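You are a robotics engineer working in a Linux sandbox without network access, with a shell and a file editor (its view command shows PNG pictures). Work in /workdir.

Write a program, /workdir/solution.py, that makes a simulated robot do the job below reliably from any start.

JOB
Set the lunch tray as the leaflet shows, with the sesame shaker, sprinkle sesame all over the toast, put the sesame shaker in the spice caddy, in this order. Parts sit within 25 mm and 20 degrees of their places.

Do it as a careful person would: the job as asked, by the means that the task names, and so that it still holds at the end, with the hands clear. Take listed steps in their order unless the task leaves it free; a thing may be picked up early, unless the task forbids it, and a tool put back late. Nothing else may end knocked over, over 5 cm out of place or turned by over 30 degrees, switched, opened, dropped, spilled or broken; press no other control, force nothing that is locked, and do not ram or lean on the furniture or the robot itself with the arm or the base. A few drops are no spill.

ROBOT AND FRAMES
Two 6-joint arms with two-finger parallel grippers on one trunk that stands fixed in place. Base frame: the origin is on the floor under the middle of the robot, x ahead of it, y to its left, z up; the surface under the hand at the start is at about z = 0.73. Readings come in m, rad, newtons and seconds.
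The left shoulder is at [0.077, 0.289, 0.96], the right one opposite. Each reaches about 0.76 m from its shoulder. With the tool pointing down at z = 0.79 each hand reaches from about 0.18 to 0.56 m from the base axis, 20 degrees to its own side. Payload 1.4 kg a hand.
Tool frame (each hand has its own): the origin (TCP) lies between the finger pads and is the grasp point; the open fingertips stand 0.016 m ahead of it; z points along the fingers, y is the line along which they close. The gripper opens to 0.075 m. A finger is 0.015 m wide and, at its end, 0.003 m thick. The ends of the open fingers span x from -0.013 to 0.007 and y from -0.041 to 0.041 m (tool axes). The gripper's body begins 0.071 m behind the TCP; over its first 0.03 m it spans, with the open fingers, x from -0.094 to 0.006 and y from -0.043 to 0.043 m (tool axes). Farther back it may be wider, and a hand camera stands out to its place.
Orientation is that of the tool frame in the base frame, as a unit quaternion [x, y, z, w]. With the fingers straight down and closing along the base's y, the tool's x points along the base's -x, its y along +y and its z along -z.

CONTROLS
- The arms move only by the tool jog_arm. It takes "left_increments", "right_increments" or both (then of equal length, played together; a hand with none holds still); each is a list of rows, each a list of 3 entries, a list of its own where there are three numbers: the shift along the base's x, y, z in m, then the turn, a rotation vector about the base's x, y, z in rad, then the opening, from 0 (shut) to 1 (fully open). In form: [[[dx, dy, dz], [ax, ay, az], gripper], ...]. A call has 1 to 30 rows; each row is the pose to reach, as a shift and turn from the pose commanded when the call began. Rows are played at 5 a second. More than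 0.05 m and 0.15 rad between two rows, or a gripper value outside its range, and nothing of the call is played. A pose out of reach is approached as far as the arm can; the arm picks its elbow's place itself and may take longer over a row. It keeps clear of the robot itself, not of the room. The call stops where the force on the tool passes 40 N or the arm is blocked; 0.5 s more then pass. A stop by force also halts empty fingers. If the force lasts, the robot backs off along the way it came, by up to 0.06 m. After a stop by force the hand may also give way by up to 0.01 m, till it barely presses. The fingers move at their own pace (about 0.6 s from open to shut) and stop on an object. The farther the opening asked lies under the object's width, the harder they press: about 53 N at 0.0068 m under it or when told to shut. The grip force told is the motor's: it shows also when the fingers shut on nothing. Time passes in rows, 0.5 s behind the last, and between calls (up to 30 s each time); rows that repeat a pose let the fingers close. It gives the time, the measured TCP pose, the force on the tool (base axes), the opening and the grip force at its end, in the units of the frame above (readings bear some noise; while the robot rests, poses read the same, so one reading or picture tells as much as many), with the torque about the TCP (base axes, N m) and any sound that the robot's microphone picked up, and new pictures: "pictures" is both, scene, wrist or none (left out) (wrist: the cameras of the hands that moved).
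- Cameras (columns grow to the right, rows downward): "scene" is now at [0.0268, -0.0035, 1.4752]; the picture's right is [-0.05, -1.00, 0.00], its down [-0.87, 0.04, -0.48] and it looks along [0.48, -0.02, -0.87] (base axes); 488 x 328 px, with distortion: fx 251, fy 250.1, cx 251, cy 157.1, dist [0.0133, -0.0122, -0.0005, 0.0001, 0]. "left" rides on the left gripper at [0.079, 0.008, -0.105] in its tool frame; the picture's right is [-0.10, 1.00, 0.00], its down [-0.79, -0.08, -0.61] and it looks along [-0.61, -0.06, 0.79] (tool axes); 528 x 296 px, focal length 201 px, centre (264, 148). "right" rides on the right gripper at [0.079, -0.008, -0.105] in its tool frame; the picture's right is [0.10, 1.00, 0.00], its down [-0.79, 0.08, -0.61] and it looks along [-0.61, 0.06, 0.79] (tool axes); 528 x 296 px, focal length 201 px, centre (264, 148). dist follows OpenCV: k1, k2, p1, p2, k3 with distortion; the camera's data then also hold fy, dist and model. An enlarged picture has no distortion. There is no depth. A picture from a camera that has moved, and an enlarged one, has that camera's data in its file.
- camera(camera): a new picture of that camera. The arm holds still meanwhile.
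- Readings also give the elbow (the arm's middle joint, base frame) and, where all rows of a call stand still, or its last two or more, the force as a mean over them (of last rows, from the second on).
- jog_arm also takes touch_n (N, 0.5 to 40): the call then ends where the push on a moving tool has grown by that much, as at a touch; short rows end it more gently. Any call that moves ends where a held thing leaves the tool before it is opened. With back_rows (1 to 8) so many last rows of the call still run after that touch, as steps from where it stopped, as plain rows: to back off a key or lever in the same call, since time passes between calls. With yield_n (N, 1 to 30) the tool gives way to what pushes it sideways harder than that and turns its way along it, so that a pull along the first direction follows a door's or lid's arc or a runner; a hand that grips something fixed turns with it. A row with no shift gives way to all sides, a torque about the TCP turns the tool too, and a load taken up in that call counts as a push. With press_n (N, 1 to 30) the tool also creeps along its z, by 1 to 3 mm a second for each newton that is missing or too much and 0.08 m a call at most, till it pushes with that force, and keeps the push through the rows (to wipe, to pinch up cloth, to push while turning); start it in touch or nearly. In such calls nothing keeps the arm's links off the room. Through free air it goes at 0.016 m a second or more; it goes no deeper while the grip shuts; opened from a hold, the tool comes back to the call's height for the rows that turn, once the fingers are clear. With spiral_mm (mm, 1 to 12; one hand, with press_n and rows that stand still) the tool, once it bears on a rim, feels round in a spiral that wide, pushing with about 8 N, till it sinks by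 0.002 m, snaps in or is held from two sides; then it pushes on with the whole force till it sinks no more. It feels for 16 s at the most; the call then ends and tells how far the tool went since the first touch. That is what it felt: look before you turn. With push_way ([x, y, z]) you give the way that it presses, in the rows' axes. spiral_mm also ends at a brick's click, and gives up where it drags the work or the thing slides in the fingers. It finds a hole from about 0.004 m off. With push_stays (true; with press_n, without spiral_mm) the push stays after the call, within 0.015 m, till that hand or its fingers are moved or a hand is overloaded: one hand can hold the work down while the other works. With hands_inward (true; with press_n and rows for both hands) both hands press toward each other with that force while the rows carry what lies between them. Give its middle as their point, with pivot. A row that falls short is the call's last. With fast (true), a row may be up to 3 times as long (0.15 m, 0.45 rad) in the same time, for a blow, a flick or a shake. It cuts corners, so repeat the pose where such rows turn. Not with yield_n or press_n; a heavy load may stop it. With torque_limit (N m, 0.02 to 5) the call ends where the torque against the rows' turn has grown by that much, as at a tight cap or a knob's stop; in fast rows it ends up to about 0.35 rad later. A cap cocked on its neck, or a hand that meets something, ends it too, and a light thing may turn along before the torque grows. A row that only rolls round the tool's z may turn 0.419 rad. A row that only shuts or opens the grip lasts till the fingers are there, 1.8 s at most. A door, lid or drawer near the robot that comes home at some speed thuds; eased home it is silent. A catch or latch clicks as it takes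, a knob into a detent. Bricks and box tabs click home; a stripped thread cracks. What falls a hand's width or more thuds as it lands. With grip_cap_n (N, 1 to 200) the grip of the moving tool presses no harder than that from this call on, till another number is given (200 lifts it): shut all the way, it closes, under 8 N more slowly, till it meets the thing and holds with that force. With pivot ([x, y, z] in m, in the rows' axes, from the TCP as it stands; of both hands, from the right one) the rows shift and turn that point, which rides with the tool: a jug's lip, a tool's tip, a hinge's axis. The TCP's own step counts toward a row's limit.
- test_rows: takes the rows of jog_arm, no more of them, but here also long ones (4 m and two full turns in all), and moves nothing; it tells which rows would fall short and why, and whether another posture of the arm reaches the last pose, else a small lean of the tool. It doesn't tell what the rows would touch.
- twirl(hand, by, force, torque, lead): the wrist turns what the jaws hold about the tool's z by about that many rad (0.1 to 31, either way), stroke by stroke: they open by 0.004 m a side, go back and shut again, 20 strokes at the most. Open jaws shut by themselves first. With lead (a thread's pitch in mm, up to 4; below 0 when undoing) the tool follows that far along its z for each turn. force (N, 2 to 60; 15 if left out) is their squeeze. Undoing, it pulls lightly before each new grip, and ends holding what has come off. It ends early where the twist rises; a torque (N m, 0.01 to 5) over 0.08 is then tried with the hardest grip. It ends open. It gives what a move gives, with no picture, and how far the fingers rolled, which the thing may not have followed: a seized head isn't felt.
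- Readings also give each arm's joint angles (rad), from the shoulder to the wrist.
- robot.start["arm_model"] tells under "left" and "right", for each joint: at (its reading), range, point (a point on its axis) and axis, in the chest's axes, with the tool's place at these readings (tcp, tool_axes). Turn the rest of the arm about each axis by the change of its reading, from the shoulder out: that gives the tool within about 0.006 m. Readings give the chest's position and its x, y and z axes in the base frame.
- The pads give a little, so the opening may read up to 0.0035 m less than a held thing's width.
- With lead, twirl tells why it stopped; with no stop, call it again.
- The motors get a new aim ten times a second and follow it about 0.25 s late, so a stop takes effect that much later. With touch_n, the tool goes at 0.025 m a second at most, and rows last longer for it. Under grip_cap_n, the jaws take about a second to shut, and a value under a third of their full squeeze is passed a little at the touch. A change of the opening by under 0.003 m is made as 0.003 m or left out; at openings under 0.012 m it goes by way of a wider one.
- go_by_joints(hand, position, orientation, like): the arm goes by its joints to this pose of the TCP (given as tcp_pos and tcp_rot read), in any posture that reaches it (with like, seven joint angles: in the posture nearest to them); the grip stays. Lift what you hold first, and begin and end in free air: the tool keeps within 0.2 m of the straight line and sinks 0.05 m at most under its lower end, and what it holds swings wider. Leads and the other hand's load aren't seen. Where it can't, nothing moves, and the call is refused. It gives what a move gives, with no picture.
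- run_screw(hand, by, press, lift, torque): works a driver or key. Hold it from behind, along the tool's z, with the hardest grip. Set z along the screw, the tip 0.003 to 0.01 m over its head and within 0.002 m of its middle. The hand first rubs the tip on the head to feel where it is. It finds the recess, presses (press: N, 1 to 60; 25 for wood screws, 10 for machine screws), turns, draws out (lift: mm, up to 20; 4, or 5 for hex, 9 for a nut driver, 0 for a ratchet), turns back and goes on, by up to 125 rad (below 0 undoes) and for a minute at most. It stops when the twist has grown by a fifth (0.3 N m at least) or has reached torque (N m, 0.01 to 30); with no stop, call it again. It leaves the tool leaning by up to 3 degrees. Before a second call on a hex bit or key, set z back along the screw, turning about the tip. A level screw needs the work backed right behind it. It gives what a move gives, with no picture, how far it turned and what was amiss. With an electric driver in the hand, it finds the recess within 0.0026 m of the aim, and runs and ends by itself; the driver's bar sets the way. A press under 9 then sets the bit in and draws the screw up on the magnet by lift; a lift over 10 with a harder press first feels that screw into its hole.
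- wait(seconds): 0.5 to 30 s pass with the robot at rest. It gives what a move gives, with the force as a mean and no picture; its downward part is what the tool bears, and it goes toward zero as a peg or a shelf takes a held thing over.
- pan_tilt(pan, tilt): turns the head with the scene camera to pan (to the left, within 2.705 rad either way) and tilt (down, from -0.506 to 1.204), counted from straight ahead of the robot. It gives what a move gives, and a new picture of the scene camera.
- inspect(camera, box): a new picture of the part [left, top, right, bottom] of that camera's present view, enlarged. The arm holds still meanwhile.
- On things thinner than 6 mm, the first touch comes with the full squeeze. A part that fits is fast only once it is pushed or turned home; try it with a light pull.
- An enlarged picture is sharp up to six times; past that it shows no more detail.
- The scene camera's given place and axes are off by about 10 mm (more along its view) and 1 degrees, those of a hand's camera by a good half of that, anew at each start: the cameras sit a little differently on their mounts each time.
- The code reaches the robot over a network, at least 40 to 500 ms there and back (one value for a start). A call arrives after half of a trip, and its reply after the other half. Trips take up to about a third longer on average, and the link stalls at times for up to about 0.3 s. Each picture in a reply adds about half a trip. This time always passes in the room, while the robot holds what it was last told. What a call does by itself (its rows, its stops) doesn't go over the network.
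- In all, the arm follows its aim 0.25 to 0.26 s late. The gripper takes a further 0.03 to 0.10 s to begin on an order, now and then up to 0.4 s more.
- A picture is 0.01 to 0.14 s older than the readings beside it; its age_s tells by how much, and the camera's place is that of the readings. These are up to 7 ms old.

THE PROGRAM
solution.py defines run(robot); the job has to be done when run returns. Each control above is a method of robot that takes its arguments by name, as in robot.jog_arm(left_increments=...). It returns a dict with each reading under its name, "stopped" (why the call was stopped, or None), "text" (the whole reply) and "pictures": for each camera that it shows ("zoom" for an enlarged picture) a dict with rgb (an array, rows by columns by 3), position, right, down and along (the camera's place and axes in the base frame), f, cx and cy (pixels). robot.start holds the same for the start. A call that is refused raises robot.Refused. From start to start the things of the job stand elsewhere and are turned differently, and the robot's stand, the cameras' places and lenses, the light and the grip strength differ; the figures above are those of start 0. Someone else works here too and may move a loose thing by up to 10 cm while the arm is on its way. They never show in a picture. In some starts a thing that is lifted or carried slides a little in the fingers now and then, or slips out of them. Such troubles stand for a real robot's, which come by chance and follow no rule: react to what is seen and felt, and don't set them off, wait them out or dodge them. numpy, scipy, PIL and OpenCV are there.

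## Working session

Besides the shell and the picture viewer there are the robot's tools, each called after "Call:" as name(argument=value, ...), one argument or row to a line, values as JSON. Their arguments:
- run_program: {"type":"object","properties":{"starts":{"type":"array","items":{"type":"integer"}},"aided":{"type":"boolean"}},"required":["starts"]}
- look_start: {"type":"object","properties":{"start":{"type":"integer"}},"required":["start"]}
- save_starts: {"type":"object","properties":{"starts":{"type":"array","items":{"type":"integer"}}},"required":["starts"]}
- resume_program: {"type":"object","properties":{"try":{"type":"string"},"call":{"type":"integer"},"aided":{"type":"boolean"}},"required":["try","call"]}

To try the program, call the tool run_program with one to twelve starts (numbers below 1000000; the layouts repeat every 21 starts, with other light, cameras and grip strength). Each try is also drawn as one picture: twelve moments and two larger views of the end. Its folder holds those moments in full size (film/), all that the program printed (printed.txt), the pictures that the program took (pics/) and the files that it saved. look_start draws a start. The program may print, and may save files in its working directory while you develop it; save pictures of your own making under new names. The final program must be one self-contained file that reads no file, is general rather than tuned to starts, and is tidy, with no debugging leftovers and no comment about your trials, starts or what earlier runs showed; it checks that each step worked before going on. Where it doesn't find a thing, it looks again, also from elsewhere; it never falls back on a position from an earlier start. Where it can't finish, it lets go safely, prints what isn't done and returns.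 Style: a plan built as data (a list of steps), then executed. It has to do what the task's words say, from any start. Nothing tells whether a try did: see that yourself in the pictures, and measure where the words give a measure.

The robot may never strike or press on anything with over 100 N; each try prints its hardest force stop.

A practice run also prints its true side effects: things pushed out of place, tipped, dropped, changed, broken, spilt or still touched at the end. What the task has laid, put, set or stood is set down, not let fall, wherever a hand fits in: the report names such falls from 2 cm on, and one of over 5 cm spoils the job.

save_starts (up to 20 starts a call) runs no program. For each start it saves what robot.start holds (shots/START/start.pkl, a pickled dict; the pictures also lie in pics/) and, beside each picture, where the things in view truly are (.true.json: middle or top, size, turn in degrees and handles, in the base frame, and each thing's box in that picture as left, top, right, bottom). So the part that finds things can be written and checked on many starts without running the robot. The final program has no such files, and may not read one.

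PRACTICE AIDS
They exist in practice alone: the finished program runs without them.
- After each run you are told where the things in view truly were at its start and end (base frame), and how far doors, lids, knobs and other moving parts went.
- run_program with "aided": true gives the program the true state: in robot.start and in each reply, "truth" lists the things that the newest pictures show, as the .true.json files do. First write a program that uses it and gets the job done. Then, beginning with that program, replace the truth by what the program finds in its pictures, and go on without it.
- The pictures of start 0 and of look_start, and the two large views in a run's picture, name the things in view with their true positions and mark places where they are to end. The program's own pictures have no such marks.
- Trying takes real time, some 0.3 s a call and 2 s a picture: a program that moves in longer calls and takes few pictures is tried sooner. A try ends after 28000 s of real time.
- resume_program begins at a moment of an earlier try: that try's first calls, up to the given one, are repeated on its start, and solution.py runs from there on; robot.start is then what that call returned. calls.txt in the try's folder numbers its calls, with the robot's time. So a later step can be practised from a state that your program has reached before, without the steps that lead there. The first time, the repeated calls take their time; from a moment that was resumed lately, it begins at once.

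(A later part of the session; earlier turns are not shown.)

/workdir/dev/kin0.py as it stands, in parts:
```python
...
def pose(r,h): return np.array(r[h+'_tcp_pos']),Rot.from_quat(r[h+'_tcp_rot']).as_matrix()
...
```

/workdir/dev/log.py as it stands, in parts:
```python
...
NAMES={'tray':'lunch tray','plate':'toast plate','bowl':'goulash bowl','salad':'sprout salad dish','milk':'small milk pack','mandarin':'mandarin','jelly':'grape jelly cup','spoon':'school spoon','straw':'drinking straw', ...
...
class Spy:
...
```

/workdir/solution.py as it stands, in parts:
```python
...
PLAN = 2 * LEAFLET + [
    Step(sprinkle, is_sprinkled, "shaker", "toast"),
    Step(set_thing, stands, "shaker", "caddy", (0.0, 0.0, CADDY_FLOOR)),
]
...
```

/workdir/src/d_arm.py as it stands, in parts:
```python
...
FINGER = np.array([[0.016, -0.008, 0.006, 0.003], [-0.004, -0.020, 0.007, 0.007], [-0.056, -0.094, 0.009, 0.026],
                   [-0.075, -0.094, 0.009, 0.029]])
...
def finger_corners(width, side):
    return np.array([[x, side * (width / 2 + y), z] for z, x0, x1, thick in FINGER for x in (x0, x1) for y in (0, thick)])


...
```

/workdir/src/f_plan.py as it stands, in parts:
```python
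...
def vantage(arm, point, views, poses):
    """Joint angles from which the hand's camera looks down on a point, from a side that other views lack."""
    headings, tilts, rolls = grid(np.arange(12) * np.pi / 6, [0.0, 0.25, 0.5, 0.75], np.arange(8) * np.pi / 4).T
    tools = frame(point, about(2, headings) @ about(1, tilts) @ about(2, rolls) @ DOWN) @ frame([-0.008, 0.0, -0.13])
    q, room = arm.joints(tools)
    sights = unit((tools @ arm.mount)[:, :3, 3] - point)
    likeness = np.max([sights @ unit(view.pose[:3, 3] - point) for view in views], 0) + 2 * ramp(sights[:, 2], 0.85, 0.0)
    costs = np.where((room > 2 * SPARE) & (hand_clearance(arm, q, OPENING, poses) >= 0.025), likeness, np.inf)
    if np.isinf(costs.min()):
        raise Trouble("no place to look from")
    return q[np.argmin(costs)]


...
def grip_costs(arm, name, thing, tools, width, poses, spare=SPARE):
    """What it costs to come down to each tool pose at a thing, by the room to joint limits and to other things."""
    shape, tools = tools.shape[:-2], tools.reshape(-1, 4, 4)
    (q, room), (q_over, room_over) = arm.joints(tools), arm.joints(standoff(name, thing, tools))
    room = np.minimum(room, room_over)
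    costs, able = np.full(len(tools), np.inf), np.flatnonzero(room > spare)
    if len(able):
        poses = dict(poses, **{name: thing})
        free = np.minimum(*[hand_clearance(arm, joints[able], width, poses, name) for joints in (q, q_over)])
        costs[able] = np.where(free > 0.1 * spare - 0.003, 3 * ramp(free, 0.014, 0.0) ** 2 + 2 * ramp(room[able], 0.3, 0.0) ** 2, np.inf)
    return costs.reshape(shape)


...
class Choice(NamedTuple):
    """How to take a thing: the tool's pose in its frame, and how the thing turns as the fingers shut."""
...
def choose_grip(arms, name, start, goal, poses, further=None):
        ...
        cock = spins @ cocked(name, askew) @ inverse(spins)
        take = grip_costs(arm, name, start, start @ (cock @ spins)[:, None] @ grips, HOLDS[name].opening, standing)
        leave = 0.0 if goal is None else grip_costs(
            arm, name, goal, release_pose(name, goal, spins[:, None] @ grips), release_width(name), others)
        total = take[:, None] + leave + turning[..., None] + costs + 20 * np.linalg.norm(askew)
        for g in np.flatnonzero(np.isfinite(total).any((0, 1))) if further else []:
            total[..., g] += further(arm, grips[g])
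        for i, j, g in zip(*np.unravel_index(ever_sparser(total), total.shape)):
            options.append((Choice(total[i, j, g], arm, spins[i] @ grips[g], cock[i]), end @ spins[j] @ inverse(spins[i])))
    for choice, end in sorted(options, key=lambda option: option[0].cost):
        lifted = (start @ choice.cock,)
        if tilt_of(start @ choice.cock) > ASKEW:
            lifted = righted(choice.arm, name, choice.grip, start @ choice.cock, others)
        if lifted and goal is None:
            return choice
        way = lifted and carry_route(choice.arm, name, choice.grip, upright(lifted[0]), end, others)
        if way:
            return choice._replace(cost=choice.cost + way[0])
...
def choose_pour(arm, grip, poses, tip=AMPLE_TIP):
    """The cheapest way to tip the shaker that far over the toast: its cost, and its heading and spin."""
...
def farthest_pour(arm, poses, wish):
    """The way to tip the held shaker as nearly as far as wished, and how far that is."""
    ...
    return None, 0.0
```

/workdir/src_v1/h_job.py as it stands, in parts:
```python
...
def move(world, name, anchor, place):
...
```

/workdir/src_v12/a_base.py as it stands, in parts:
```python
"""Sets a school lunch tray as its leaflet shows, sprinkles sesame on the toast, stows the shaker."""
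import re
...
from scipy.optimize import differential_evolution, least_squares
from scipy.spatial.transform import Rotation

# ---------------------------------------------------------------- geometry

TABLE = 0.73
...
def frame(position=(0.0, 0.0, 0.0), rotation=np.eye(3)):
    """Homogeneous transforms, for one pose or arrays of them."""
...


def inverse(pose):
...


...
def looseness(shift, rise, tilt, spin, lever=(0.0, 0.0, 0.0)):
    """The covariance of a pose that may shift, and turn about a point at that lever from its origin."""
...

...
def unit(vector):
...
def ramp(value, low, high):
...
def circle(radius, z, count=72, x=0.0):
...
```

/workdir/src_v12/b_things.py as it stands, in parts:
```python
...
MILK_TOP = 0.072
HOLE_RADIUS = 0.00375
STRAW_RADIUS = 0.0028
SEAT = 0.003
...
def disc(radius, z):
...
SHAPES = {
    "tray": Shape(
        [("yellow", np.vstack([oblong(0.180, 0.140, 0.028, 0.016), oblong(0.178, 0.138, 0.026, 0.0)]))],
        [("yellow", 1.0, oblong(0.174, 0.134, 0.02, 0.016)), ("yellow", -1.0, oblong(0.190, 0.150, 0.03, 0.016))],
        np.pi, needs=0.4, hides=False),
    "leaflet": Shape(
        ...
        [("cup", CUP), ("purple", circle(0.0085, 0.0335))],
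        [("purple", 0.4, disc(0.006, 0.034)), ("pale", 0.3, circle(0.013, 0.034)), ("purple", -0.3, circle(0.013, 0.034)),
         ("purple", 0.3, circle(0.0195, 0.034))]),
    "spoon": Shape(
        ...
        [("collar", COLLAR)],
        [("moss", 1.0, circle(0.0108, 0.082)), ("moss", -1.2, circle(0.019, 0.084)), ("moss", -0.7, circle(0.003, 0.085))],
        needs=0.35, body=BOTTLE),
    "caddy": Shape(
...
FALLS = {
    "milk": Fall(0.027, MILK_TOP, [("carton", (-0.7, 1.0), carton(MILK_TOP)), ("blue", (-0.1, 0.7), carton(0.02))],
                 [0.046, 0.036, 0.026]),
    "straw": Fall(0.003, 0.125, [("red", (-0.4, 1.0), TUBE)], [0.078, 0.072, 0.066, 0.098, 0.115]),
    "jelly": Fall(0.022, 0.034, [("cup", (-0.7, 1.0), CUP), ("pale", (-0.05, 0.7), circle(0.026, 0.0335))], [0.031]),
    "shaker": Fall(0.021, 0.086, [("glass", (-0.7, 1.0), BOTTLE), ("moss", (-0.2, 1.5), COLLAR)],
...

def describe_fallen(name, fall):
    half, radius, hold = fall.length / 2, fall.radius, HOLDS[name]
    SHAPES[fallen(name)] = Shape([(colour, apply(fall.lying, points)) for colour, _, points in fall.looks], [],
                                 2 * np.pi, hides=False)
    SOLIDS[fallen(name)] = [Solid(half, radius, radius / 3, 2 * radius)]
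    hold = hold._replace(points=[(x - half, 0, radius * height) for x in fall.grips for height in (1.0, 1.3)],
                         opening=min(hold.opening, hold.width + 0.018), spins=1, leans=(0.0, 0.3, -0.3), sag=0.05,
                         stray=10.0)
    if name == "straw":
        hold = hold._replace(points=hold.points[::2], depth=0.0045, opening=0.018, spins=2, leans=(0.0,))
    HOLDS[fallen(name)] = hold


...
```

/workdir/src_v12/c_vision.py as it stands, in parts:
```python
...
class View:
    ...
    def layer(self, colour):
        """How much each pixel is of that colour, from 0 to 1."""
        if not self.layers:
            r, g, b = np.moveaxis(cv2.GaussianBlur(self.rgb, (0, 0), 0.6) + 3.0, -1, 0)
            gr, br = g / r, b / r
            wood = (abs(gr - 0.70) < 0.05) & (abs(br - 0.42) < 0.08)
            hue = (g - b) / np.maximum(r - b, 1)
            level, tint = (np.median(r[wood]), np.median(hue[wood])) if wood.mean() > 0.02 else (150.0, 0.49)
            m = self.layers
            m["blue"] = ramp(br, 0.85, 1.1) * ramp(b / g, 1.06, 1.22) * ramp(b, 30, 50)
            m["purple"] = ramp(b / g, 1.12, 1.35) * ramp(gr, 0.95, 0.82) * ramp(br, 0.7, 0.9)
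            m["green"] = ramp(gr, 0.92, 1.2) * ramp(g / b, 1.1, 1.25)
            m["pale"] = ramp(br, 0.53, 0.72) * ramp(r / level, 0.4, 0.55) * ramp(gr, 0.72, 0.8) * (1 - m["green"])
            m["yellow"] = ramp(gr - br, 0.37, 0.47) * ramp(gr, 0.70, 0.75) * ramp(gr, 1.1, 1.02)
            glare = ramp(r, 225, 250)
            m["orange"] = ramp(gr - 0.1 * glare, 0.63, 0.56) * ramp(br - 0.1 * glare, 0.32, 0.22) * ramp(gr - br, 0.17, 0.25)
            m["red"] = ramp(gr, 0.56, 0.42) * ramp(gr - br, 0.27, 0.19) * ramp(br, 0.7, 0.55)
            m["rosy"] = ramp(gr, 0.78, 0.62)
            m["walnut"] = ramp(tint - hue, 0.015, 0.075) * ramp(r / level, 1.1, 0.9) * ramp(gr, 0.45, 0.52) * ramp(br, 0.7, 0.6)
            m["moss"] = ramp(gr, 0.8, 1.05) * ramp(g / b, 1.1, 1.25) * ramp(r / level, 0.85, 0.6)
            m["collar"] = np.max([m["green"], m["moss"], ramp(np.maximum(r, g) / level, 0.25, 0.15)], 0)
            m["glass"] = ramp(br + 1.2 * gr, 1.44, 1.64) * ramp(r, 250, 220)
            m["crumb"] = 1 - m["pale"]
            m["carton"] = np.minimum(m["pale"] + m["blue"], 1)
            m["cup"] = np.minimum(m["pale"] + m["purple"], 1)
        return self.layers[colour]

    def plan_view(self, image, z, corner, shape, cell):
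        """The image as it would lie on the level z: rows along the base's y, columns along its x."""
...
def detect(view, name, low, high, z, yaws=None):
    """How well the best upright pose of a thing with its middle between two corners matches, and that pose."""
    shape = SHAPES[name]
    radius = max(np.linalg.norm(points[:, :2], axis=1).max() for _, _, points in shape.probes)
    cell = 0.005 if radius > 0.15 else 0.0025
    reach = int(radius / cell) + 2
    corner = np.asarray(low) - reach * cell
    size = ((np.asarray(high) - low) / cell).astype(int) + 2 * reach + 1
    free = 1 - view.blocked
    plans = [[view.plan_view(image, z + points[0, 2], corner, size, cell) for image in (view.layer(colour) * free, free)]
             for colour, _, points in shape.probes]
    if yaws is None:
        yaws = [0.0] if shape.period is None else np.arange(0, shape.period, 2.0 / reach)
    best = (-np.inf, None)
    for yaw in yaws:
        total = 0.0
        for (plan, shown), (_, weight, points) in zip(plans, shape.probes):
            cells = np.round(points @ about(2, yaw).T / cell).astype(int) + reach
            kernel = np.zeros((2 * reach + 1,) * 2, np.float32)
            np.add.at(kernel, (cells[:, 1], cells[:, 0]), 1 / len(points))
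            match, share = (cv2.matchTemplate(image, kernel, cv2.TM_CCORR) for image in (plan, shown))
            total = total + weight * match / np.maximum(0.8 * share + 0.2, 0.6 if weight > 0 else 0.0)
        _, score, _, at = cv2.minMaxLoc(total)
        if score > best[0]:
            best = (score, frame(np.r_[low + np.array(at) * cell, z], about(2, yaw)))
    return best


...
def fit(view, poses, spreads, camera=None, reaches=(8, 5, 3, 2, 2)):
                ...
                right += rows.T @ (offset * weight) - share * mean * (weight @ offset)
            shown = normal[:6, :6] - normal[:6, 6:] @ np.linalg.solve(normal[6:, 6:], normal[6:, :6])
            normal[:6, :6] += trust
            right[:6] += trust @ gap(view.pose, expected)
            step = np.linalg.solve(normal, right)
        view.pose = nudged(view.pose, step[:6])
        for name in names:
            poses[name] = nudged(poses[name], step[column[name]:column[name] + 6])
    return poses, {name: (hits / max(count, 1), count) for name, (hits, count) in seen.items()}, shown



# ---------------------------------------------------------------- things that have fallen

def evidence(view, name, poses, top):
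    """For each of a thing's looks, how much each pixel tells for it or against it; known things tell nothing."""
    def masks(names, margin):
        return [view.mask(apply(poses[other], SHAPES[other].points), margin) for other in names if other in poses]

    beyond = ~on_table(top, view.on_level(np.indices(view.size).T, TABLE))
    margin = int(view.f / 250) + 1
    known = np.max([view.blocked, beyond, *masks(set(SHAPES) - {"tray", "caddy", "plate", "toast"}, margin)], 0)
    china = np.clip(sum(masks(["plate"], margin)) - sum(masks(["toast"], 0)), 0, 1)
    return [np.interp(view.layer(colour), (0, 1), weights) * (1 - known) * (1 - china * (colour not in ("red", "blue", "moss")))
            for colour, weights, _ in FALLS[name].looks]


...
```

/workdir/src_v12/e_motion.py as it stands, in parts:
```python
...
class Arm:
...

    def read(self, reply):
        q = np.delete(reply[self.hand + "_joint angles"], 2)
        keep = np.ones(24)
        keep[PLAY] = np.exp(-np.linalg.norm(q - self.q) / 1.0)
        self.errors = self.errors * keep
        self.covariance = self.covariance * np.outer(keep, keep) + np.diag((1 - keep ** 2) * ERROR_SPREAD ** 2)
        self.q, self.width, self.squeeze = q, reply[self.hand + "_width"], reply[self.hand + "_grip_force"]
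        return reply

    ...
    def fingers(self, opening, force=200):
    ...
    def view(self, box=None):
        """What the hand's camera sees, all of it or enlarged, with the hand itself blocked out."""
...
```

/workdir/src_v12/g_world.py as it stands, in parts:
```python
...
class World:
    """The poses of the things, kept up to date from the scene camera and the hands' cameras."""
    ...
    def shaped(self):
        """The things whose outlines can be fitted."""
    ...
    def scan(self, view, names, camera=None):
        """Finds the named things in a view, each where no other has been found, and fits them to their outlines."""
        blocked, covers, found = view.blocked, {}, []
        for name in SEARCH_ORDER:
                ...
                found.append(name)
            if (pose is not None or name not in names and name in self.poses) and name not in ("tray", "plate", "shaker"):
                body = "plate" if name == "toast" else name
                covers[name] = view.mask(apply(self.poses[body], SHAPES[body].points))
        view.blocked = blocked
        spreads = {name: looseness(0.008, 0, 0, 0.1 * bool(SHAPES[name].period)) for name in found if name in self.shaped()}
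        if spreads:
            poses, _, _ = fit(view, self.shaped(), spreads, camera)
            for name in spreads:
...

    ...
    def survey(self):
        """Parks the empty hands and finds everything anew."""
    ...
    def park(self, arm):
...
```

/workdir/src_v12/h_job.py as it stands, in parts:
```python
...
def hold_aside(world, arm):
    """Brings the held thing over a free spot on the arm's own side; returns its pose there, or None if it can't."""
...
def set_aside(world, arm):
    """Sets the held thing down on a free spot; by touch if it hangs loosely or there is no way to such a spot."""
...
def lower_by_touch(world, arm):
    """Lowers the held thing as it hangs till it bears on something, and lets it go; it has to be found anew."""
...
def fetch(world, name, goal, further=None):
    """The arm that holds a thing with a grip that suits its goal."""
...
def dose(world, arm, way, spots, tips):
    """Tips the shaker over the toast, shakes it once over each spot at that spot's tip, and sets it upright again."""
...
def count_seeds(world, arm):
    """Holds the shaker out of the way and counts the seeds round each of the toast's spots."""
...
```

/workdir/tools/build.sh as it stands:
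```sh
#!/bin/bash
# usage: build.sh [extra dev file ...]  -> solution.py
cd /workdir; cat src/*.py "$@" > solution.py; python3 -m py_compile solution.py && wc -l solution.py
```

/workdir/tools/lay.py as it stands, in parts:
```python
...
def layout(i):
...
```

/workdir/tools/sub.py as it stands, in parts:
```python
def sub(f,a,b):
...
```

```bash
cd /workdir; OMP_NUM_THREADS=1 python3 tools/margin.py 6 11 18; ls pics | head -30; ls shots | head -50 | tr '\n' ' '; python3 - <<'EOF'
exec(open('/workdir/tools/lay.py').read())
for i in range(20):
    T=layout(i); print(i,'tray',T['lunch tray']['yaw'],'plate',T['toast plate']['yaw'],'spoon',T['school spoon']['yaw'],'milk',T['small milk pack']['yaw'],'bowl',T['goulash bowl']['yaw'], 'jelly',T['grape jelly cup']['yaw'])
print(T['toast plate']); print(T['honey toast']); print(T['goulash bowl']); print(T['small milk pack'])
EOF
```

```text
6  salad 0.02
11  milk 0.03
18  milk 0.05
0 1 10 105 106 107 108 109 11 110 111 112 113 114 115 116 117 118 119 12 120 121 122 123 124 126 127 128 129 13 130 131 132 133 134 135 136 137 138 139 14 140 141 142 143 144 145 15 16 17 0 tray -80.0 plate -78.0 spoon -102.0 milk -90.0 bowl -89.0 jelly -43.0
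1 tray 91.0 plate -84.0 spoon -95.0 milk -42.0 bowl 10.0 jelly 27.0
2 tray -92.0 plate -90.0 spoon -100.0 milk -64.0 bowl -12.0 jelly 43.0
3 tray -5.0 plate -77.0 spoon -89.0 milk -35.0 bowl -57.0 jelly -176.0
4 tray -88.0 plate -99.0 spoon -100.0 milk 172.0 bowl -69.0 jelly -65.0
5 tray -89.0 plate -82.0 spoon -97.0 milk -95.0 bowl 50.0 jelly -149.0
6 tray -90.0 plate -99.0 spoon -100.0 milk -145.0 bowl 89.0 jelly -27.0
7 tray -88.0 plate -88.0 spoon -122.0 milk 90.0 bowl -15.0 jelly 150.0
8 tray -90.0 plate -90.0 spoon -95.0 milk 17.0 bowl 119.0 jelly 67.0
9 tray -91.0 plate -88.0 spoon -70.0 milk -149.0 bowl -90.0 jelly -10.0
10 tray -90.0 plate -114.0 spoon -110.0 milk 179.0 bowl 7.0 jelly -172.0
11 tray 178.0 plate -91.0 spoon -97.0 milk 174.0 bowl -109.0 jelly -91.0
12 tray -90.0 plate -91.0 spoon -94.0 milk 156.0 bowl -20.0 jelly 87.0
13 tray -83.0 plate -90.0 spoon -83.0 milk 139.0 bowl -85.0 jelly 125.0
14 tray -3.0 plate -90.0 spoon -91.0 milk -104.0 bowl 83.0 jelly -81.0
15 tray -87.0 plate -99.0 spoon -78.0 milk 124.0 bowl -92.0 jelly 110.0
16 tray -91.0 plate -93.0 spoon -76.0 milk -117.0 bowl -90.0 jelly -128.0
17 tray -93.0 plate -90.0 spoon -91.0 milk 18.0 bowl -177.0 jelly -5.0
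18 tray -91.0 plate -91.0 spoon -93.0 milk -84.0 bowl -49.0 jelly 51.0
19 tray -93.0 plate -81.0 spoon -86.0 milk -171.0 bowl -90.0 jelly 154.0
{'name': 'toast plate', 'centre': [0.299, 0.335, 0.74], 'size': [0.188, 0.188, 0.02], 'yaw': -81.0, 'tilt': 0, 'foot_top_z': [0.73, 0.75], 'box': [392, 0, 528, 103]}
{'name': 'honey toast', 'centre': [0.3, 0.335, 0.743], 'corners': [[0.248, 0.272, 0.747], [0.37, 0.299, 0.75], [0.351, 0.395, 0.739], [0.231, 0.378, 0.747]], 'top_z': 0.752, 'box': [412, 0, 528, 94]}
{'name': 'goulash bowl', 'centre': [0.28, -0.275, 0.758], 'size': [0.112, 0.112, 0.057], 'yaw': -90.0, 'tilt': 0, 'foot_top_z': [0.73, 0.787], 'box': [7, 57, 106, 128]}
{'name': 'small milk pack', 'centre': [0.366, -0.507, 0.766], 'size': [0.054, 0.054, 0.072], 'yaw': -171.0, 'tilt': 0, 'foot_top_z': [0.73, 0.802], 'box': [0, 123, 35, 167]}
```

View /workdir/start0/pics/000_scene.png

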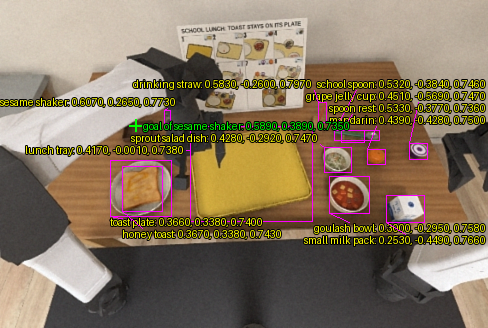

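```bash
cd /workdir; ls pics | head; ls runs | head -30 | tr '\n' ' '; find runs/00[1-4]* -name "*.png" | grep -v film | head -40
```

```text
002_start1 003_start0 004_start0 005_start0 006_start0 007_start0 007_start1 007_start2 007_start3 007_start4 007_start5 007_start6 007_start7 007_start8 007_start9 008_start1 008_start5 009_start0 010_start0 011_start0 012_start0 013_start1 014_start1 015_start0 015_start1 016_start1 017_start1 018_start1 019_start0 019_start1 runs/002_start1/pics/000_scene.png
runs/002_start1/pics/000_left.png
runs/002_start1/pics/000_right.png
runs/003_start0/pics/001_scene.png
runs/003_start0/pics/001_right.png
runs/003_start0/pics/004_zoom.png
runs/003_start0/pics/008_zoom.png
runs/003_start0/pics/000_scene.png
runs/003_start0/pics/005_zoom.png
runs/003_start0/pics/000_left.png
runs/003_start0/pics/007_zoom.png
runs/003_start0/pics/000_right.png
runs/003_start0/pics/001_left.png
runs/003_start0/pics/006_zoom.png
runs/003_start0/pics/003_zoom.png
runs/003_start0/pics/002_zoom.png
runs/004_start0/pics/011_zoom.png
runs/004_start0/pics/004_zoom.png
runs/004_start0/pics/008_zoom.png
runs/004_start0/pics/000_scene.png
runs/004_start0/pics/005_zoom.png
runs/004_start0/pics/000_left.png
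runs/004_start0/pics/002_scene.png
runs/004_start0/pics/012_zoom.png
runs/004_start0/pics/007_zoom.png
runs/004_start0/pics/009_zoom.png
runs/004_start0/pics/000_right.png
runs/004_start0/pics/014_zoom.png
runs/004_start0/pics/016_zoom.png
runs/004_start0/pics/006_zoom.png
runs/004_start0/pics/010_zoom.png
runs/004_start0/pics/003_zoom.png
runs/004_start0/pics/017_zoom.png
runs/004_start0/pics/015_zoom.png
```

```bash
cd /workdir; python3 tools/mos.py 5 0.35 $(ls runs/004_start0/pics/*zoom.png | sort)
```

```text
(no output)
```

View /tmp/a.png

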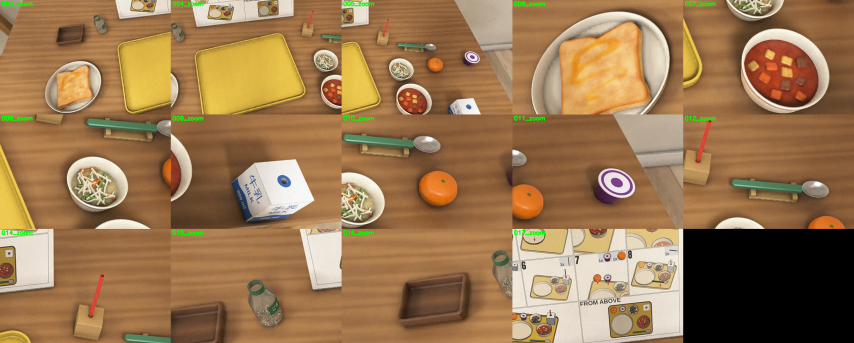

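```bash
cd /workdir; python3 tools/mos.py 3 1.0 $(ls runs/003_start0/pics/*zoom.png | sort | head -8) runs/004_start0/pics/017_zoom.png
```

```text
(no output)
```

View /tmp/a.png

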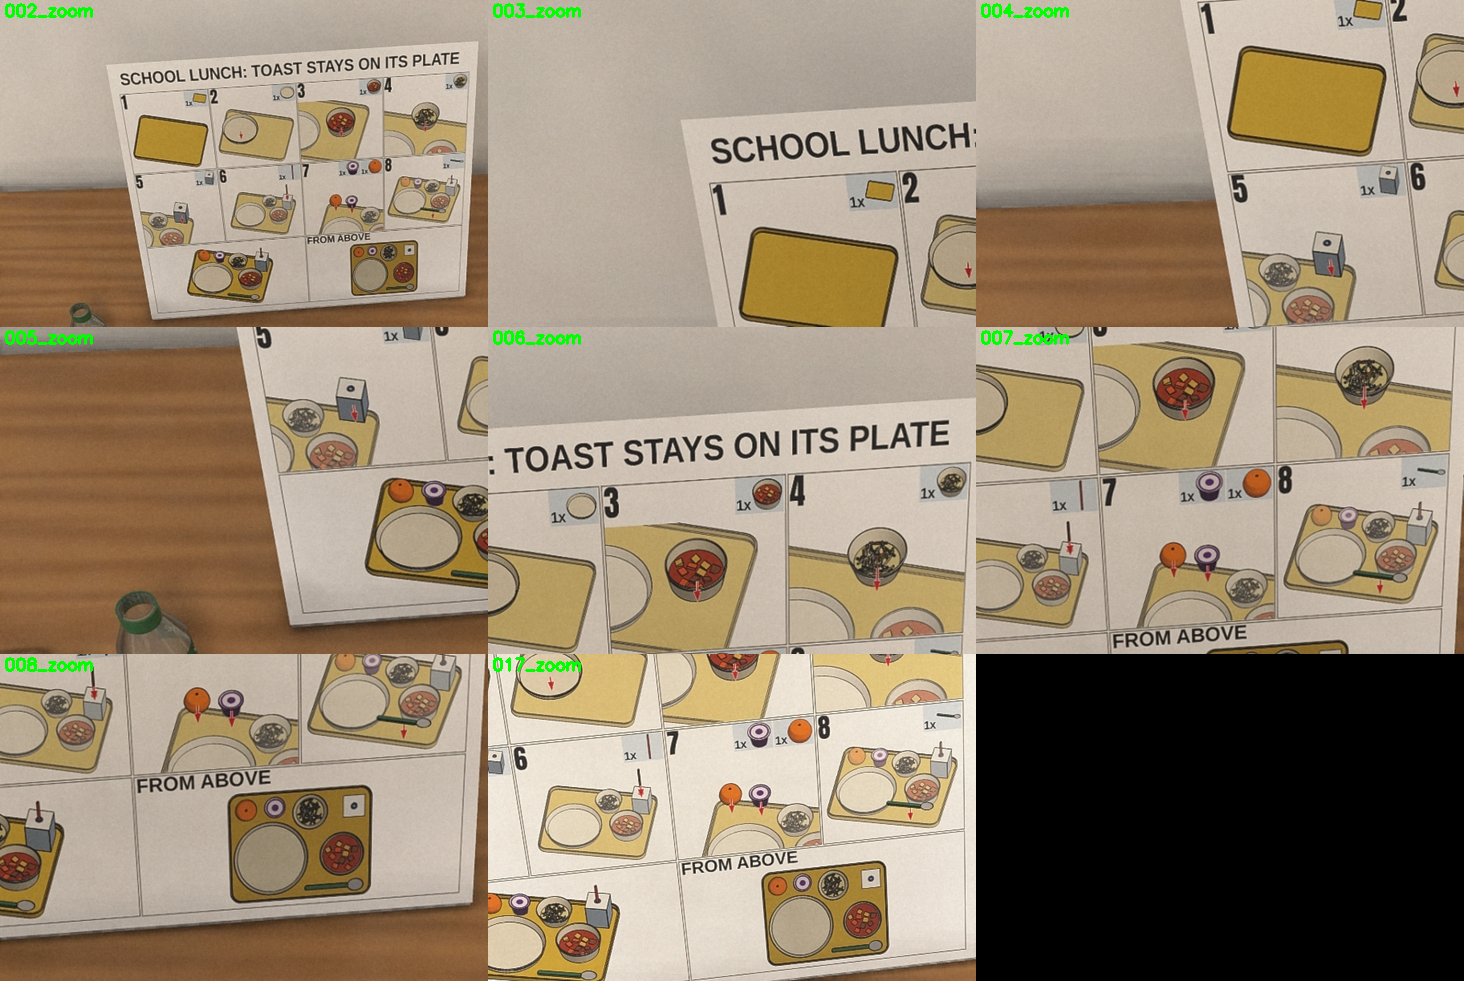

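```bash
cd /workdir; cat > dev/t_touch.py <<'EOF'

def run(robot):
    w=World(Spy(robot)); w.survey()
    for name in ('milk','bowl','shaker','mandarin','spoon','plate'):
        try:
            arm=fetch(w,name,lambda:None); p=hold_aside(w,arm)
            z=STATE['truth'][NAMES[name]]['foot_top_z'][0]
            lower_by_touch(w,arm); w.survey(); t=STATE['truth'][NAMES[name]]
            print(name,p is not None,'z',t['foot_top_z'][0],'tilt',t['tilt'],'missing',w.missing)
        except Trouble as e:
            print(name,e); w.survey()
EOF
tools/build.sh dev/log.py dev/t_touch.py
```

```text
2383 solution.py
```

Call:
run_program(
  starts=[2,7],
  aided=true,
)

```text
start 2: the program ran to its end; ended at 439 s after 214 calls; force stops 0; side effects: none; picture: runs/070_start2/film.png
truly, at the start (base frame, m): lunch tray middle [0.376, -0.103, 0.738], turned -92.0 degrees; toast plate middle [0.321, 0.273, 0.74], turned -90.0 degrees; goulash bowl middle [0.268, -0.386, 0.758], turned -12.0 degrees; sprout salad dish middle [0.404, -0.391, 0.747], turned -92.0 degrees; small milk pack middle [0.406, -0.497, 0.766], turned -64.0 degrees; mandarin middle [0.375, -0.59, 0.75], turned -21.0 degrees; grape jelly cup middle [0.59, -0.416, 0.747], turned 43.0 degrees; school spoon middle [0.503, -0.443, 0.746], turned -100.0 degrees; drinking straw middle [0.579, -0.337, 0.797], turned -78.0 degrees; sesame shaker middle [0.527, 0.173, 0.773], turned 4.0 degrees; honey toast middle [0.321, 0.273, 0.743]; caddy top [0.538, 0.283, 0.735], turned -99.0 degrees; spoon rest middle [0.504, -0.435, 0.736], turned -100.0 degrees; straw holder middle [0.579, -0.337, 0.747], turned -78.0 degrees; spice caddy middle [0.538, 0.283, 0.741], turned -99.0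 degrees
truly, at the end (base frame, m): lunch tray middle [0.376, -0.103, 0.738], turned -92.0 degrees; toast plate middle [0.34, 0.322, 0.74], turned -90.0 degrees; goulash bowl middle [0.275, -0.379, 0.758], turned -9.0 degrees; sprout salad dish middle [0.404, -0.391, 0.747], turned -92.0 degrees; small milk pack middle [0.272, -0.5, 0.766], turned -64.0 degrees; mandarin middle [0.334, -0.457, 0.75], turned 54.0 degrees; grape jelly cup middle [0.59, -0.416, 0.747], turned 43.0 degrees; school spoon middle [0.412, -0.558, 0.734], turned -100.0 degrees; drinking straw middle [0.579, -0.337, 0.797], turned -78.0 degrees; sesame shaker middle [0.286, 0.438, 0.773], turned 50.0 degrees; honey toast middle [0.34, 0.322, 0.743]; caddy top [0.538, 0.283, 0.735], turned -99.0 degrees
milk True z 0.73 tilt 0 missing set()
bowl True z 0.73 tilt 0 missing set()
shaker True z 0.73 tilt 0 missing set()
mandarin True z 0.73 tilt 0 missing set()
spoon True z 0.73 tilt 0 missing set()
plate True z 0.73 tilt 0 missing set()

start 7: the program ran to its end; ended at 431 s after 199 calls; force stops 0; side effects: none; picture: runs/070_start7/film.png
truly, at the start (base frame, m): lunch tray middle [0.376, 0.003, 0.738], turned -88.0 degrees; toast plate middle [0.294, 0.336, 0.74], turned -88.0 degrees; goulash bowl middle [0.253, -0.275, 0.758], turned -15.0 degrees; sprout salad dish middle [0.67, -0.306, 0.747], turned -99.0 degrees; small milk pack middle [0.612, -0.432, 0.766], turned 90.0 degrees; mandarin middle [0.327, -0.424, 0.75], turned 113.0 degrees; grape jelly cup middle [0.241, -0.476, 0.747], turned 150.0 degrees; school spoon middle [0.446, -0.392, 0.746], turned -122.0 degrees; drinking straw middle [0.419, -0.258, 0.797], turned -61.0 degrees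; sesame shaker middle [0.523, 0.277, 0.773], turned 83.0 degrees; honey toast middle [0.294, 0.335, 0.743]; caddy top [0.474, 0.404, 0.735], turned -106.0 degrees; straw holder middle [0.419, -0.258, 0.747], turned -61.0 degrees; spoon rest middle [0.45, -0.385, 0.736], turned -122.0 degrees; spice caddy middle [0.474, 0.404, 0.741], turned -106.0 degrees; school lunch leaflet middle [0.724, 0.024, 0.863], turned -94.0 degrees
truly, at the end (base frame, m): lunch tray middle [0.376, 0.003, 0.738], turned -88.0 degrees; toast plate middle [0.317, 0.342, 0.74], turned -100.0 degrees; goulash bowl middle [0.289, -0.32, 0.758], turned 3.0 degrees; sprout salad dish middle [0.67, -0.306, 0.747], turned -99.0 degrees; small milk pack middle [0.309, -0.515, 0.766], turned 90.0 degrees; mandarin middle [0.31, -0.438, 0.75], turned 128.0 degrees; grape jelly cup middle [0.241, -0.476, 0.747], turned 150.0 degrees; school spoon middle [0.431, -0.52, 0.734], turned -121.0 degrees; drinking straw middle [0.419, -0.258, 0.797], turned -61.0 degrees; sesame shaker middle [0.3, 0.479, 0.773], turned 128.0 degrees; honey toast middle [0.317, 0.34, 0.743]; caddy top [0.474, 0.404, 0.735], turned -106.0 degrees
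milk True z 0.73 tilt 0 missing set()
bowl True z 0.73 tilt 0 missing set()
shaker True z 0.73 tilt 0 missing set()
mandarin True z 0.73 tilt 0 missing set()
spoon True z 0.73 tilt 0 missing set()
plate True z 0.73 tilt 0 missing set()
```

```bash
cd /workdir; awk 'length>120{print FILENAME": "FNR": "length}' src/*.py; tools/build.sh; python3 -m pyflakes solution.py 2>&1 | head; python3 - <<'EOF'
import ast,re,collections
src=open('/workdir/solution.py').read(); t=ast.parse(src)
cnt=collections.Counter(re.findall(r'[A-Za-z_]\w*',src))
for n in ast.walk(t):
    if isinstance(n,(ast.FunctionDef,ast.ClassDef)) and cnt[n.name]<2: print('unused',n.name)
    if isinstance(n,ast.Name) and isinstance(n.ctx,ast.Store) and cnt[n.id]<2: print('unused var',n.id)
    if isinstance(n,ast.Attribute) and isinstance(n.ctx,ast.Store) and cnt[n.attr]<2: print('unused attr',n.attr)
    if isinstance(n,ast.FunctionDef):
        used={m.id for m in ast.walk(n) if isinstance(m,ast.Name) and isinstance(m.ctx,ast.Load)}
        for a in n.args.args:
            if a.arg not in used and a.arg!='self': print('unused arg',n.name,a.arg)
        for m in ast.walk(n):
            if isinstance(m,ast.Name) and isinstance(m.ctx,ast.Store) and m.id not in used and m.id!='_': print('unused local',n.name,m.id)
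print([n.name for n in ast.walk(t) if isinstance(n,ast.FunctionDef) and not ast.get_docstring(n) and n.end_lineno-n.lineno>5])
EOF
grep -n "#" solution.py | grep -v "^.*# -----" | cut -c1-200; grep -n -P '\n\n\n\n' solution.py; awk 'BEGIN{b=0} /^$/{b++; next} {if(b>2) print NR": "b" blanks"; if($0 ~ /^# ----/ && b!=2) print NR": section with "b; b=0}' solution.py
```

```text
src/b_things.py: 81: 122
src/b_things.py: 97: 123
src/c_vision.py: 66: 125
src/c_vision.py: 69: 128
src/c_vision.py: 156: 121
src/c_vision.py: 319: 128
src/d_arm.py: 53: 122
src/f_plan.py: 146: 121
src/f_plan.py: 250: 137
src/f_plan.py: 315: 123
src/g_world.py: 106: 122
src/g_world.py: 110: 124
2224 solution.py
python3.13: No module named pyflakes
unused arg sprinkle step
unused arg is_sprinkled step
unused run
unused __str__
unused var HOLE_RADIUS
['describe_fallen', '__init__', 'misfit', '__init__', 'read', '__init__']
292:    depth: float            # how far the fingertips reach past that point
296:    spins: int              # the turns about its axis that leave it the same
297:    flare: float = 0.0      # how far the gripped wall leans outward
298:    leans: tuple = (0.0,)   # how far the fingers may lean against the gripped faces
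299:    askew: tuple = ((0, 0, 0),)  # turns by which the open fingers may miss the faces; shutting, they turn the thing
300:    speed: float = 0.03     # metres per row while it is carried
301:    sag: float = 0.08       # how far it may have tipped in the fingers since it was last seen
302:    slide: float = 0.012    # how much lower it may come to hang and still be held
303:    stray: float = 10.0     # what it costs per metre to grip away from the first point
304:    frail: bool = False     # whether the first touch of a shutting grip would crush it
329:    looks: list  # (colour, what a pixel counts without and with it, points whose convex hull shows it)
330:    grips: list  # where it may be taken, from its foot
382:NEAR = 0.13  # edges that are nearer to a camera are measured in steps of more than a pixel
499:    inland = cv2.dilate(cv2.erode(plan, np.ones((21, 21))), np.ones((17, 17)))  # without the legs and the edge
670:                mean, share = weight @ rows, 1 / (weight.sum() + 10.0)  # blur widens a whole outline alike
739:MOST_STRETCH = 0.955  # the cosine of the elbow's bend; a straighter arm shudders
743:# A finger's sections: z, x from, x to, thickness.
830:# What may be wrong with the readings: the arm's stand, the tool, each joint's zero, each joint's passing play.
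1202:ASKEW = 0.2  # a held thing that is tilted by more has to be righted before it is carried
1397:# Seeds pour out from a tip of about 125 degrees on. Short of that, each shake brings out a pinch of them.
1453:TRAY_FACING = np.radians(-125)  # the leaflet's top is the tray's far side, or its right side if it lies crosswise
1454:IN_HAND = (12, 8, 5, 3, 2, 2)  # how far the edges of a held thing are sought, in pixels
1909:            world.close_views(world.poses[name][:3, 3], [world.lens])  # the arm learns better how far it reaches there
2066:PINCH = 24  # what a shake is to add to the counts
2067:TIP_PER_SEED = np.radians(1 / 35)  # the emptier the shaker is, the farther it has to be tipped
2147:# The tray's x points to the leaflet's right, its y to the leaflet's top.
2159:# The leaflet is gone through twice: what had no room in its turn may have some once the rest is laid.
2165:REGRIP_AT = (5, 2)  # with so many tries left, a thing that is still in the hand is taken anew
14: section with 1
378: section with 1
684: 3 blanks
684: section with 3
734: section with 1
1448: section with 1
```

```bash
cd /workdir; python3 - <<'EOF'
exec(open('tools/sub.py').read())
sub('a_base.py','''"""Sets a school lunch tray as its leaflet shows, sprinkles sesame on the toast, stows the shaker."""''',
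'''"""Sets a school lunch tray as its leaflet shows, sprinkles sesame on the toast and stows the shaker.

The job is the list PLAN at the end of the file. Before each step the scene camera finds all things anew, and a step
counts as done only once its result is seen. While an arm works, its own camera corrects the arm's readings and the
poses of the things near it or in its fingers.
"""''')
sub('b_things.py','HOLE_RADIUS = 0.00375\n','')
sub('b_things.py','''        [("purple", 0.4, disc(0.006, 0.034)), ("pale", 0.3, circle(0.013, 0.034)), ("purple", -0.3, circle(0.013, 0.034)),
         ("purple", 0.3, circle(0.0195, 0.034))]),''','''        [("purple", 0.4, disc(0.006, 0.034)), ("pale", 0.3, circle(0.013, 0.034)),
         ("purple", -0.3, circle(0.013, 0.034)), ("purple", 0.3, circle(0.0195, 0.034))]),''')
sub('b_things.py','''        [("moss", 1.0, circle(0.0108, 0.082)), ("moss", -1.2, circle(0.019, 0.084)), ("moss", -0.7, circle(0.003, 0.085))],''',
'''        [("moss", 1.0, circle(0.0108, 0.082)), ("moss", -1.2, circle(0.019, 0.084)),
         ("moss", -0.7, circle(0.003, 0.085))],''')
sub('b_things.py','''def describe_fallen(name, fall):
''','''def describe_fallen(name, fall):
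    """Enters a thing's lying form into the tables of shapes, solids and holds."""
''')
sub('c_vision.py','''            m["orange"] = ramp(gr - 0.1 * glare, 0.63, 0.56) * ramp(br - 0.1 * glare, 0.32, 0.22) * ramp(gr - br, 0.17, 0.25)''',
'''            m["orange"] = (ramp(gr - 0.1 * glare, 0.63, 0.56) * ramp(br - 0.1 * glare, 0.32, 0.22)
                           * ramp(gr - br, 0.17, 0.25))''')
sub('c_vision.py','''            m["walnut"] = ramp(tint - hue, 0.015, 0.075) * ramp(r / level, 1.1, 0.9) * ramp(gr, 0.45, 0.52) * ramp(br, 0.7, 0.6)''',
'''            m["walnut"] = (ramp(tint - hue, 0.015, 0.075) * ramp(r / level, 1.1, 0.9) * ramp(gr, 0.45, 0.52)
                           * ramp(br, 0.7, 0.6))''')
sub('c_vision.py','''    plans = [[view.plan_view(image, z + points[0, 2], corner, size, cell) for image in (view.layer(colour) * free, free)]
             for colour, _, points in shape.probes]''','''    plans = [[view.plan_view(image * free, z + points[0, 2], corner, size, cell) for image in (view.layer(colour), 1)]
             for colour, _, points in shape.probes]''')
sub('c_vision.py','''    return [np.interp(view.layer(colour), (0, 1), weights) * (1 - known) * (1 - china * (colour not in ("red", "blue", "moss")))
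            for colour, weights, _ in FALLS[name].looks]''','''    return [np.interp(view.layer(colour), (0, 1), weights) * (1 - known)
            * (1 - china * (colour not in ("red", "blue", "moss"))) for colour, weights, _ in FALLS[name].looks]''')
sub('c_vision.py','''for name, (hits, count) in seen.items()}, shown



''','''for name, (hits, count) in seen.items()}, shown


''')
sub('d_arm.py','''    return np.array([[x, side * (width / 2 + y), z] for z, x0, x1, thick in FINGER for x in (x0, x1) for y in (0, thick)])''',
'''    return np.array([[x, side * (width / 2 + y), z] for z, x0, x1, thick in FINGER
                     for x in (x0, x1) for y in (0, thick)])''')
sub('e_motion.py','''    def read(self, reply):
''','''    def read(self, reply):
        """Takes in a reply's readings. What was known of the joints' play fades as they move."""
''')
sub('f_plan.py','''    likeness = np.max([sights @ unit(view.pose[:3, 3] - point) for view in views], 0) + 2 * ramp(sights[:, 2], 0.85, 0.0)
''','''    likeness = np.max([sights @ unit(view.pose[:3, 3] - point) for view in views], 0)
    likeness += 2 * ramp(sights[:, 2], 0.85, 0.0)
''')
sub('f_plan.py','''        costs[able] = np.where(free > 0.1 * spare - 0.003, 3 * ramp(free, 0.014, 0.0) ** 2 + 2 * ramp(room[able], 0.3, 0.0) ** 2, np.inf)
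''','''        tightness = 3 * ramp(free, 0.014, 0.0) ** 2 + 2 * ramp(room[able], 0.3, 0.0) ** 2
        costs[able] = np.where(free > 0.1 * spare - 0.003, tightness, np.inf)
''')
sub('f_plan.py','''            options.append((Choice(total[i, j, g], arm, spins[i] @ grips[g], cock[i]), end @ spins[j] @ inverse(spins[i])))
''','''            choice = Choice(total[i, j, g], arm, spins[i] @ grips[g], cock[i])
            options.append((choice, end @ spins[j] @ inverse(spins[i])))
''')
sub('g_world.py','''            if (pose is not None or name not in names and name in self.poses) and name not in ("tray", "plate", "shaker"):
''','''            known = pose is not None if name in names else name in self.poses
            if known and name not in ("tray", "plate", "shaker"):
''')
sub('g_world.py','''        spreads = {name: looseness(0.008, 0, 0, 0.1 * bool(SHAPES[name].period)) for name in found if name in self.shaped()}
''','''        spreads = {name: looseness(0.008, 0, 0, 0.1 * bool(SHAPES[name].period))
                   for name in found if name in self.shaped()}
''')
import re
for f in ('c_vision.py','d_arm.py','g_world.py'):
    s=open('src/'+f).read(); s='\n\n'+s.lstrip('\n'); open('src/'+f,'w').write(s)
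EOF
tools/build.sh; awk 'length>120{print FILENAME": "FNR": "length}' src/*.py; awk 'BEGIN{b=0} /^$/{b++; next} {if(b>2) print NR": "b" blanks"; if($0 ~ /^# ----/ && b!=2) print NR": section with "b; b=0}' solution.py; grep -n -i "truth\|pickle\|open(" solution.py; cat tools/sum.sh
```

```text
2241 solution.py
19: section with 1
#!/bin/bash
# summary of runs: tools/sum.sh 040
for d in /workdir/runs/$1_start*; do echo "== ${d##*/}"; grep -E "TROUBLE|RELAY|MOVED|SLID|FIRM|FINAL|END|scan missing \{|  ! |ENTER" $d/log.txt | cut -c1-170 | awk '{k=$2 $3 $4 $5 $6 $7; if (c[k]++<2) print}' | head -${2:-14}; grep seeds $d/log.txt | tail -1 | cut -c1-90; echo "doses $(grep -c dose $d/log.txt) $(grep dose $d/log.txt | tail -1 | cut -c1-80)"; done
```

```bash
cd /workdir; python3 - <<'EOF'
exec(open('tools/sub.py').read())
sub('a_base.py','''import Rotation

# ---''','''import Rotation


# ---''')
EOF
cat > dev/t_spill.py <<'EOF'

def run(robot):
    w=World(Spy(robot)); w.survey()
    y=w.poses['tray'][1,3]
    where='tray' if y>-0.05 else 'table'
    spot=w.poses['tray'][:3,3]+[0,0.04,-0.015] if where=='tray' else np.array([0.36,0.45,TABLE-0.015])
    if where=='table': spot=np.array([0.30,0.44,TABLE-0.015])
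    w.poses['toast']=frame(spot,w.poses['toast'][:3,:3]); w.put=lambda n,p: w.poses.__setitem__(n,p)
    arm=fetch(w,'shaker',lambda:w.poses['shaker'],lambda arm,grip: choose_pour(arm,grip,w.poses)[0])
    print(where,count_seeds(w,arm))
    tips=np.radians([119,120,121,122,123,124]); way,most=farthest_pour(arm,w.poses,tips[-1])
    dose(w,arm,way,np.array([8]*6),tips)
    print(count_seeds(w,arm),len(STATE['specks'])); set_aside(w,arm); w.park(arm)
EOF
tools/build.sh dev/log.py dev/t_spill.py
```

```text
2403 solution.py
```

Call:
run_program(
  starts=[2,7],
  aided=true,
)

```text
start 2: the program ran to its end; ended at 176 s after 78 calls; force stops 0; side effects: none; picture: runs/071_start2/film.png
truly, at the start (base frame, m): lunch tray middle [0.376, -0.103, 0.738], turned -92.0 degrees; toast plate middle [0.321, 0.273, 0.74], turned -90.0 degrees; goulash bowl middle [0.268, -0.386, 0.758], turned -12.0 degrees; sprout salad dish middle [0.404, -0.391, 0.747], turned -92.0 degrees; small milk pack middle [0.406, -0.497, 0.766], turned -64.0 degrees; mandarin middle [0.375, -0.59, 0.75], turned -21.0 degrees; grape jelly cup middle [0.59, -0.416, 0.747], turned 43.0 degrees; school spoon middle [0.503, -0.443, 0.746], turned -100.0 degrees; drinking straw middle [0.579, -0.337, 0.797], turned -78.0 degrees; sesame shaker middle [0.527, 0.173, 0.773], turned 4.0 degrees; honey toast middle [0.321, 0.273, 0.743]; caddy top [0.538, 0.283, 0.735], turned -99.0 degrees; spoon rest middle [0.504, -0.435, 0.736], turned -100.0 degrees; straw holder middle [0.579, -0.337, 0.747], turned -78.0 degrees; spice caddy middle [0.538, 0.283, 0.741], turned -99.0 degrees
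truly, at the end (base frame, m): lunch tray middle [0.376, -0.103, 0.738], turned -92.0 degrees; toast plate middle [0.321, 0.273, 0.74], turned -90.0 degrees; goulash bowl middle [0.268, -0.386, 0.758], turned -12.0 degrees; sprout salad dish middle [0.404, -0.391, 0.747], turned -92.0 degrees; small milk pack middle [0.406, -0.497, 0.766], turned -64.0 degrees; mandarin middle [0.375, -0.59, 0.75], turned -21.0 degrees; grape jelly cup middle [0.59, -0.416, 0.747], turned 43.0 degrees; school spoon middle [0.503, -0.443, 0.746], turned -100.0 degrees; drinking straw middle [0.579, -0.337, 0.797], turned -78.0 degrees; sesame shaker middle [0.382, 0.458, 0.773], turned 31.0 degrees; honey toast middle [0.321, 0.273, 0.743]; caddy top [0.538, 0.283, 0.735], turned -99.0 degrees
table [0 0 0 0 0 0 0 0 0]
[ 8 22 35 10 17 68 16 76 90] 737

start 7: the program ran to its end; ended at 190 s after 79 calls; force stops 0; side effects: none; picture: runs/071_start7/film.png
truly, at the start (base frame, m): lunch tray middle [0.376, 0.003, 0.738], turned -88.0 degrees; toast plate middle [0.294, 0.336, 0.74], turned -88.0 degrees; goulash bowl middle [0.253, -0.275, 0.758], turned -15.0 degrees; sprout salad dish middle [0.67, -0.306, 0.747], turned -99.0 degrees; small milk pack middle [0.612, -0.432, 0.766], turned 90.0 degrees; mandarin middle [0.327, -0.424, 0.75], turned 113.0 degrees; grape jelly cup middle [0.241, -0.476, 0.747], turned 150.0 degrees; school spoon middle [0.446, -0.392, 0.746], turned -122.0 degrees; drinking straw middle [0.419, -0.258, 0.797], turned -61.0 degrees; sesame shaker middle [0.523, 0.277, 0.773], turned 83.0 degrees; honey toast middle [0.294, 0.335, 0.743]; caddy top [0.474, 0.404, 0.735], turned -106.0 degrees; straw holder middle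 [0.419, -0.258, 0.747], turned -61.0 degrees; spoon rest middle [0.45, -0.385, 0.736], turned -122.0 degrees; spice caddy middle [0.474, 0.404, 0.741], turned -106.0 degrees; school lunch leaflet middle [0.724, 0.024, 0.863], turned -94.0 degrees
truly, at the end (base frame, m): lunch tray middle [0.376, 0.003, 0.738], turned -88.0 degrees; toast plate middle [0.294, 0.336, 0.74], turned -88.0 degrees; goulash bowl middle [0.253, -0.275, 0.758], turned -15.0 degrees; sprout salad dish middle [0.67, -0.306, 0.747], turned -99.0 degrees; small milk pack middle [0.612, -0.432, 0.766], turned 90.0 degrees; mandarin middle [0.327, -0.424, 0.75], turned 113.0 degrees; grape jelly cup middle [0.241, -0.476, 0.747], turned 150.0 degrees; school spoon middle [0.446, -0.392, 0.746], turned -122.0 degrees; drinking straw middle [0.419, -0.258, 0.797], turned -61.0 degrees; sesame shaker middle [0.294, 0.484, 0.773], turned 34.0 degrees; honey toast middle [0.294, 0.335, 0.743]; caddy top [0.474, 0.404, 0.735], turned -106.0 degrees
tray [0 0 0 0 0 0 0 0 0]
[ 7 13 17  9 46 17 18 34 57] 344
```

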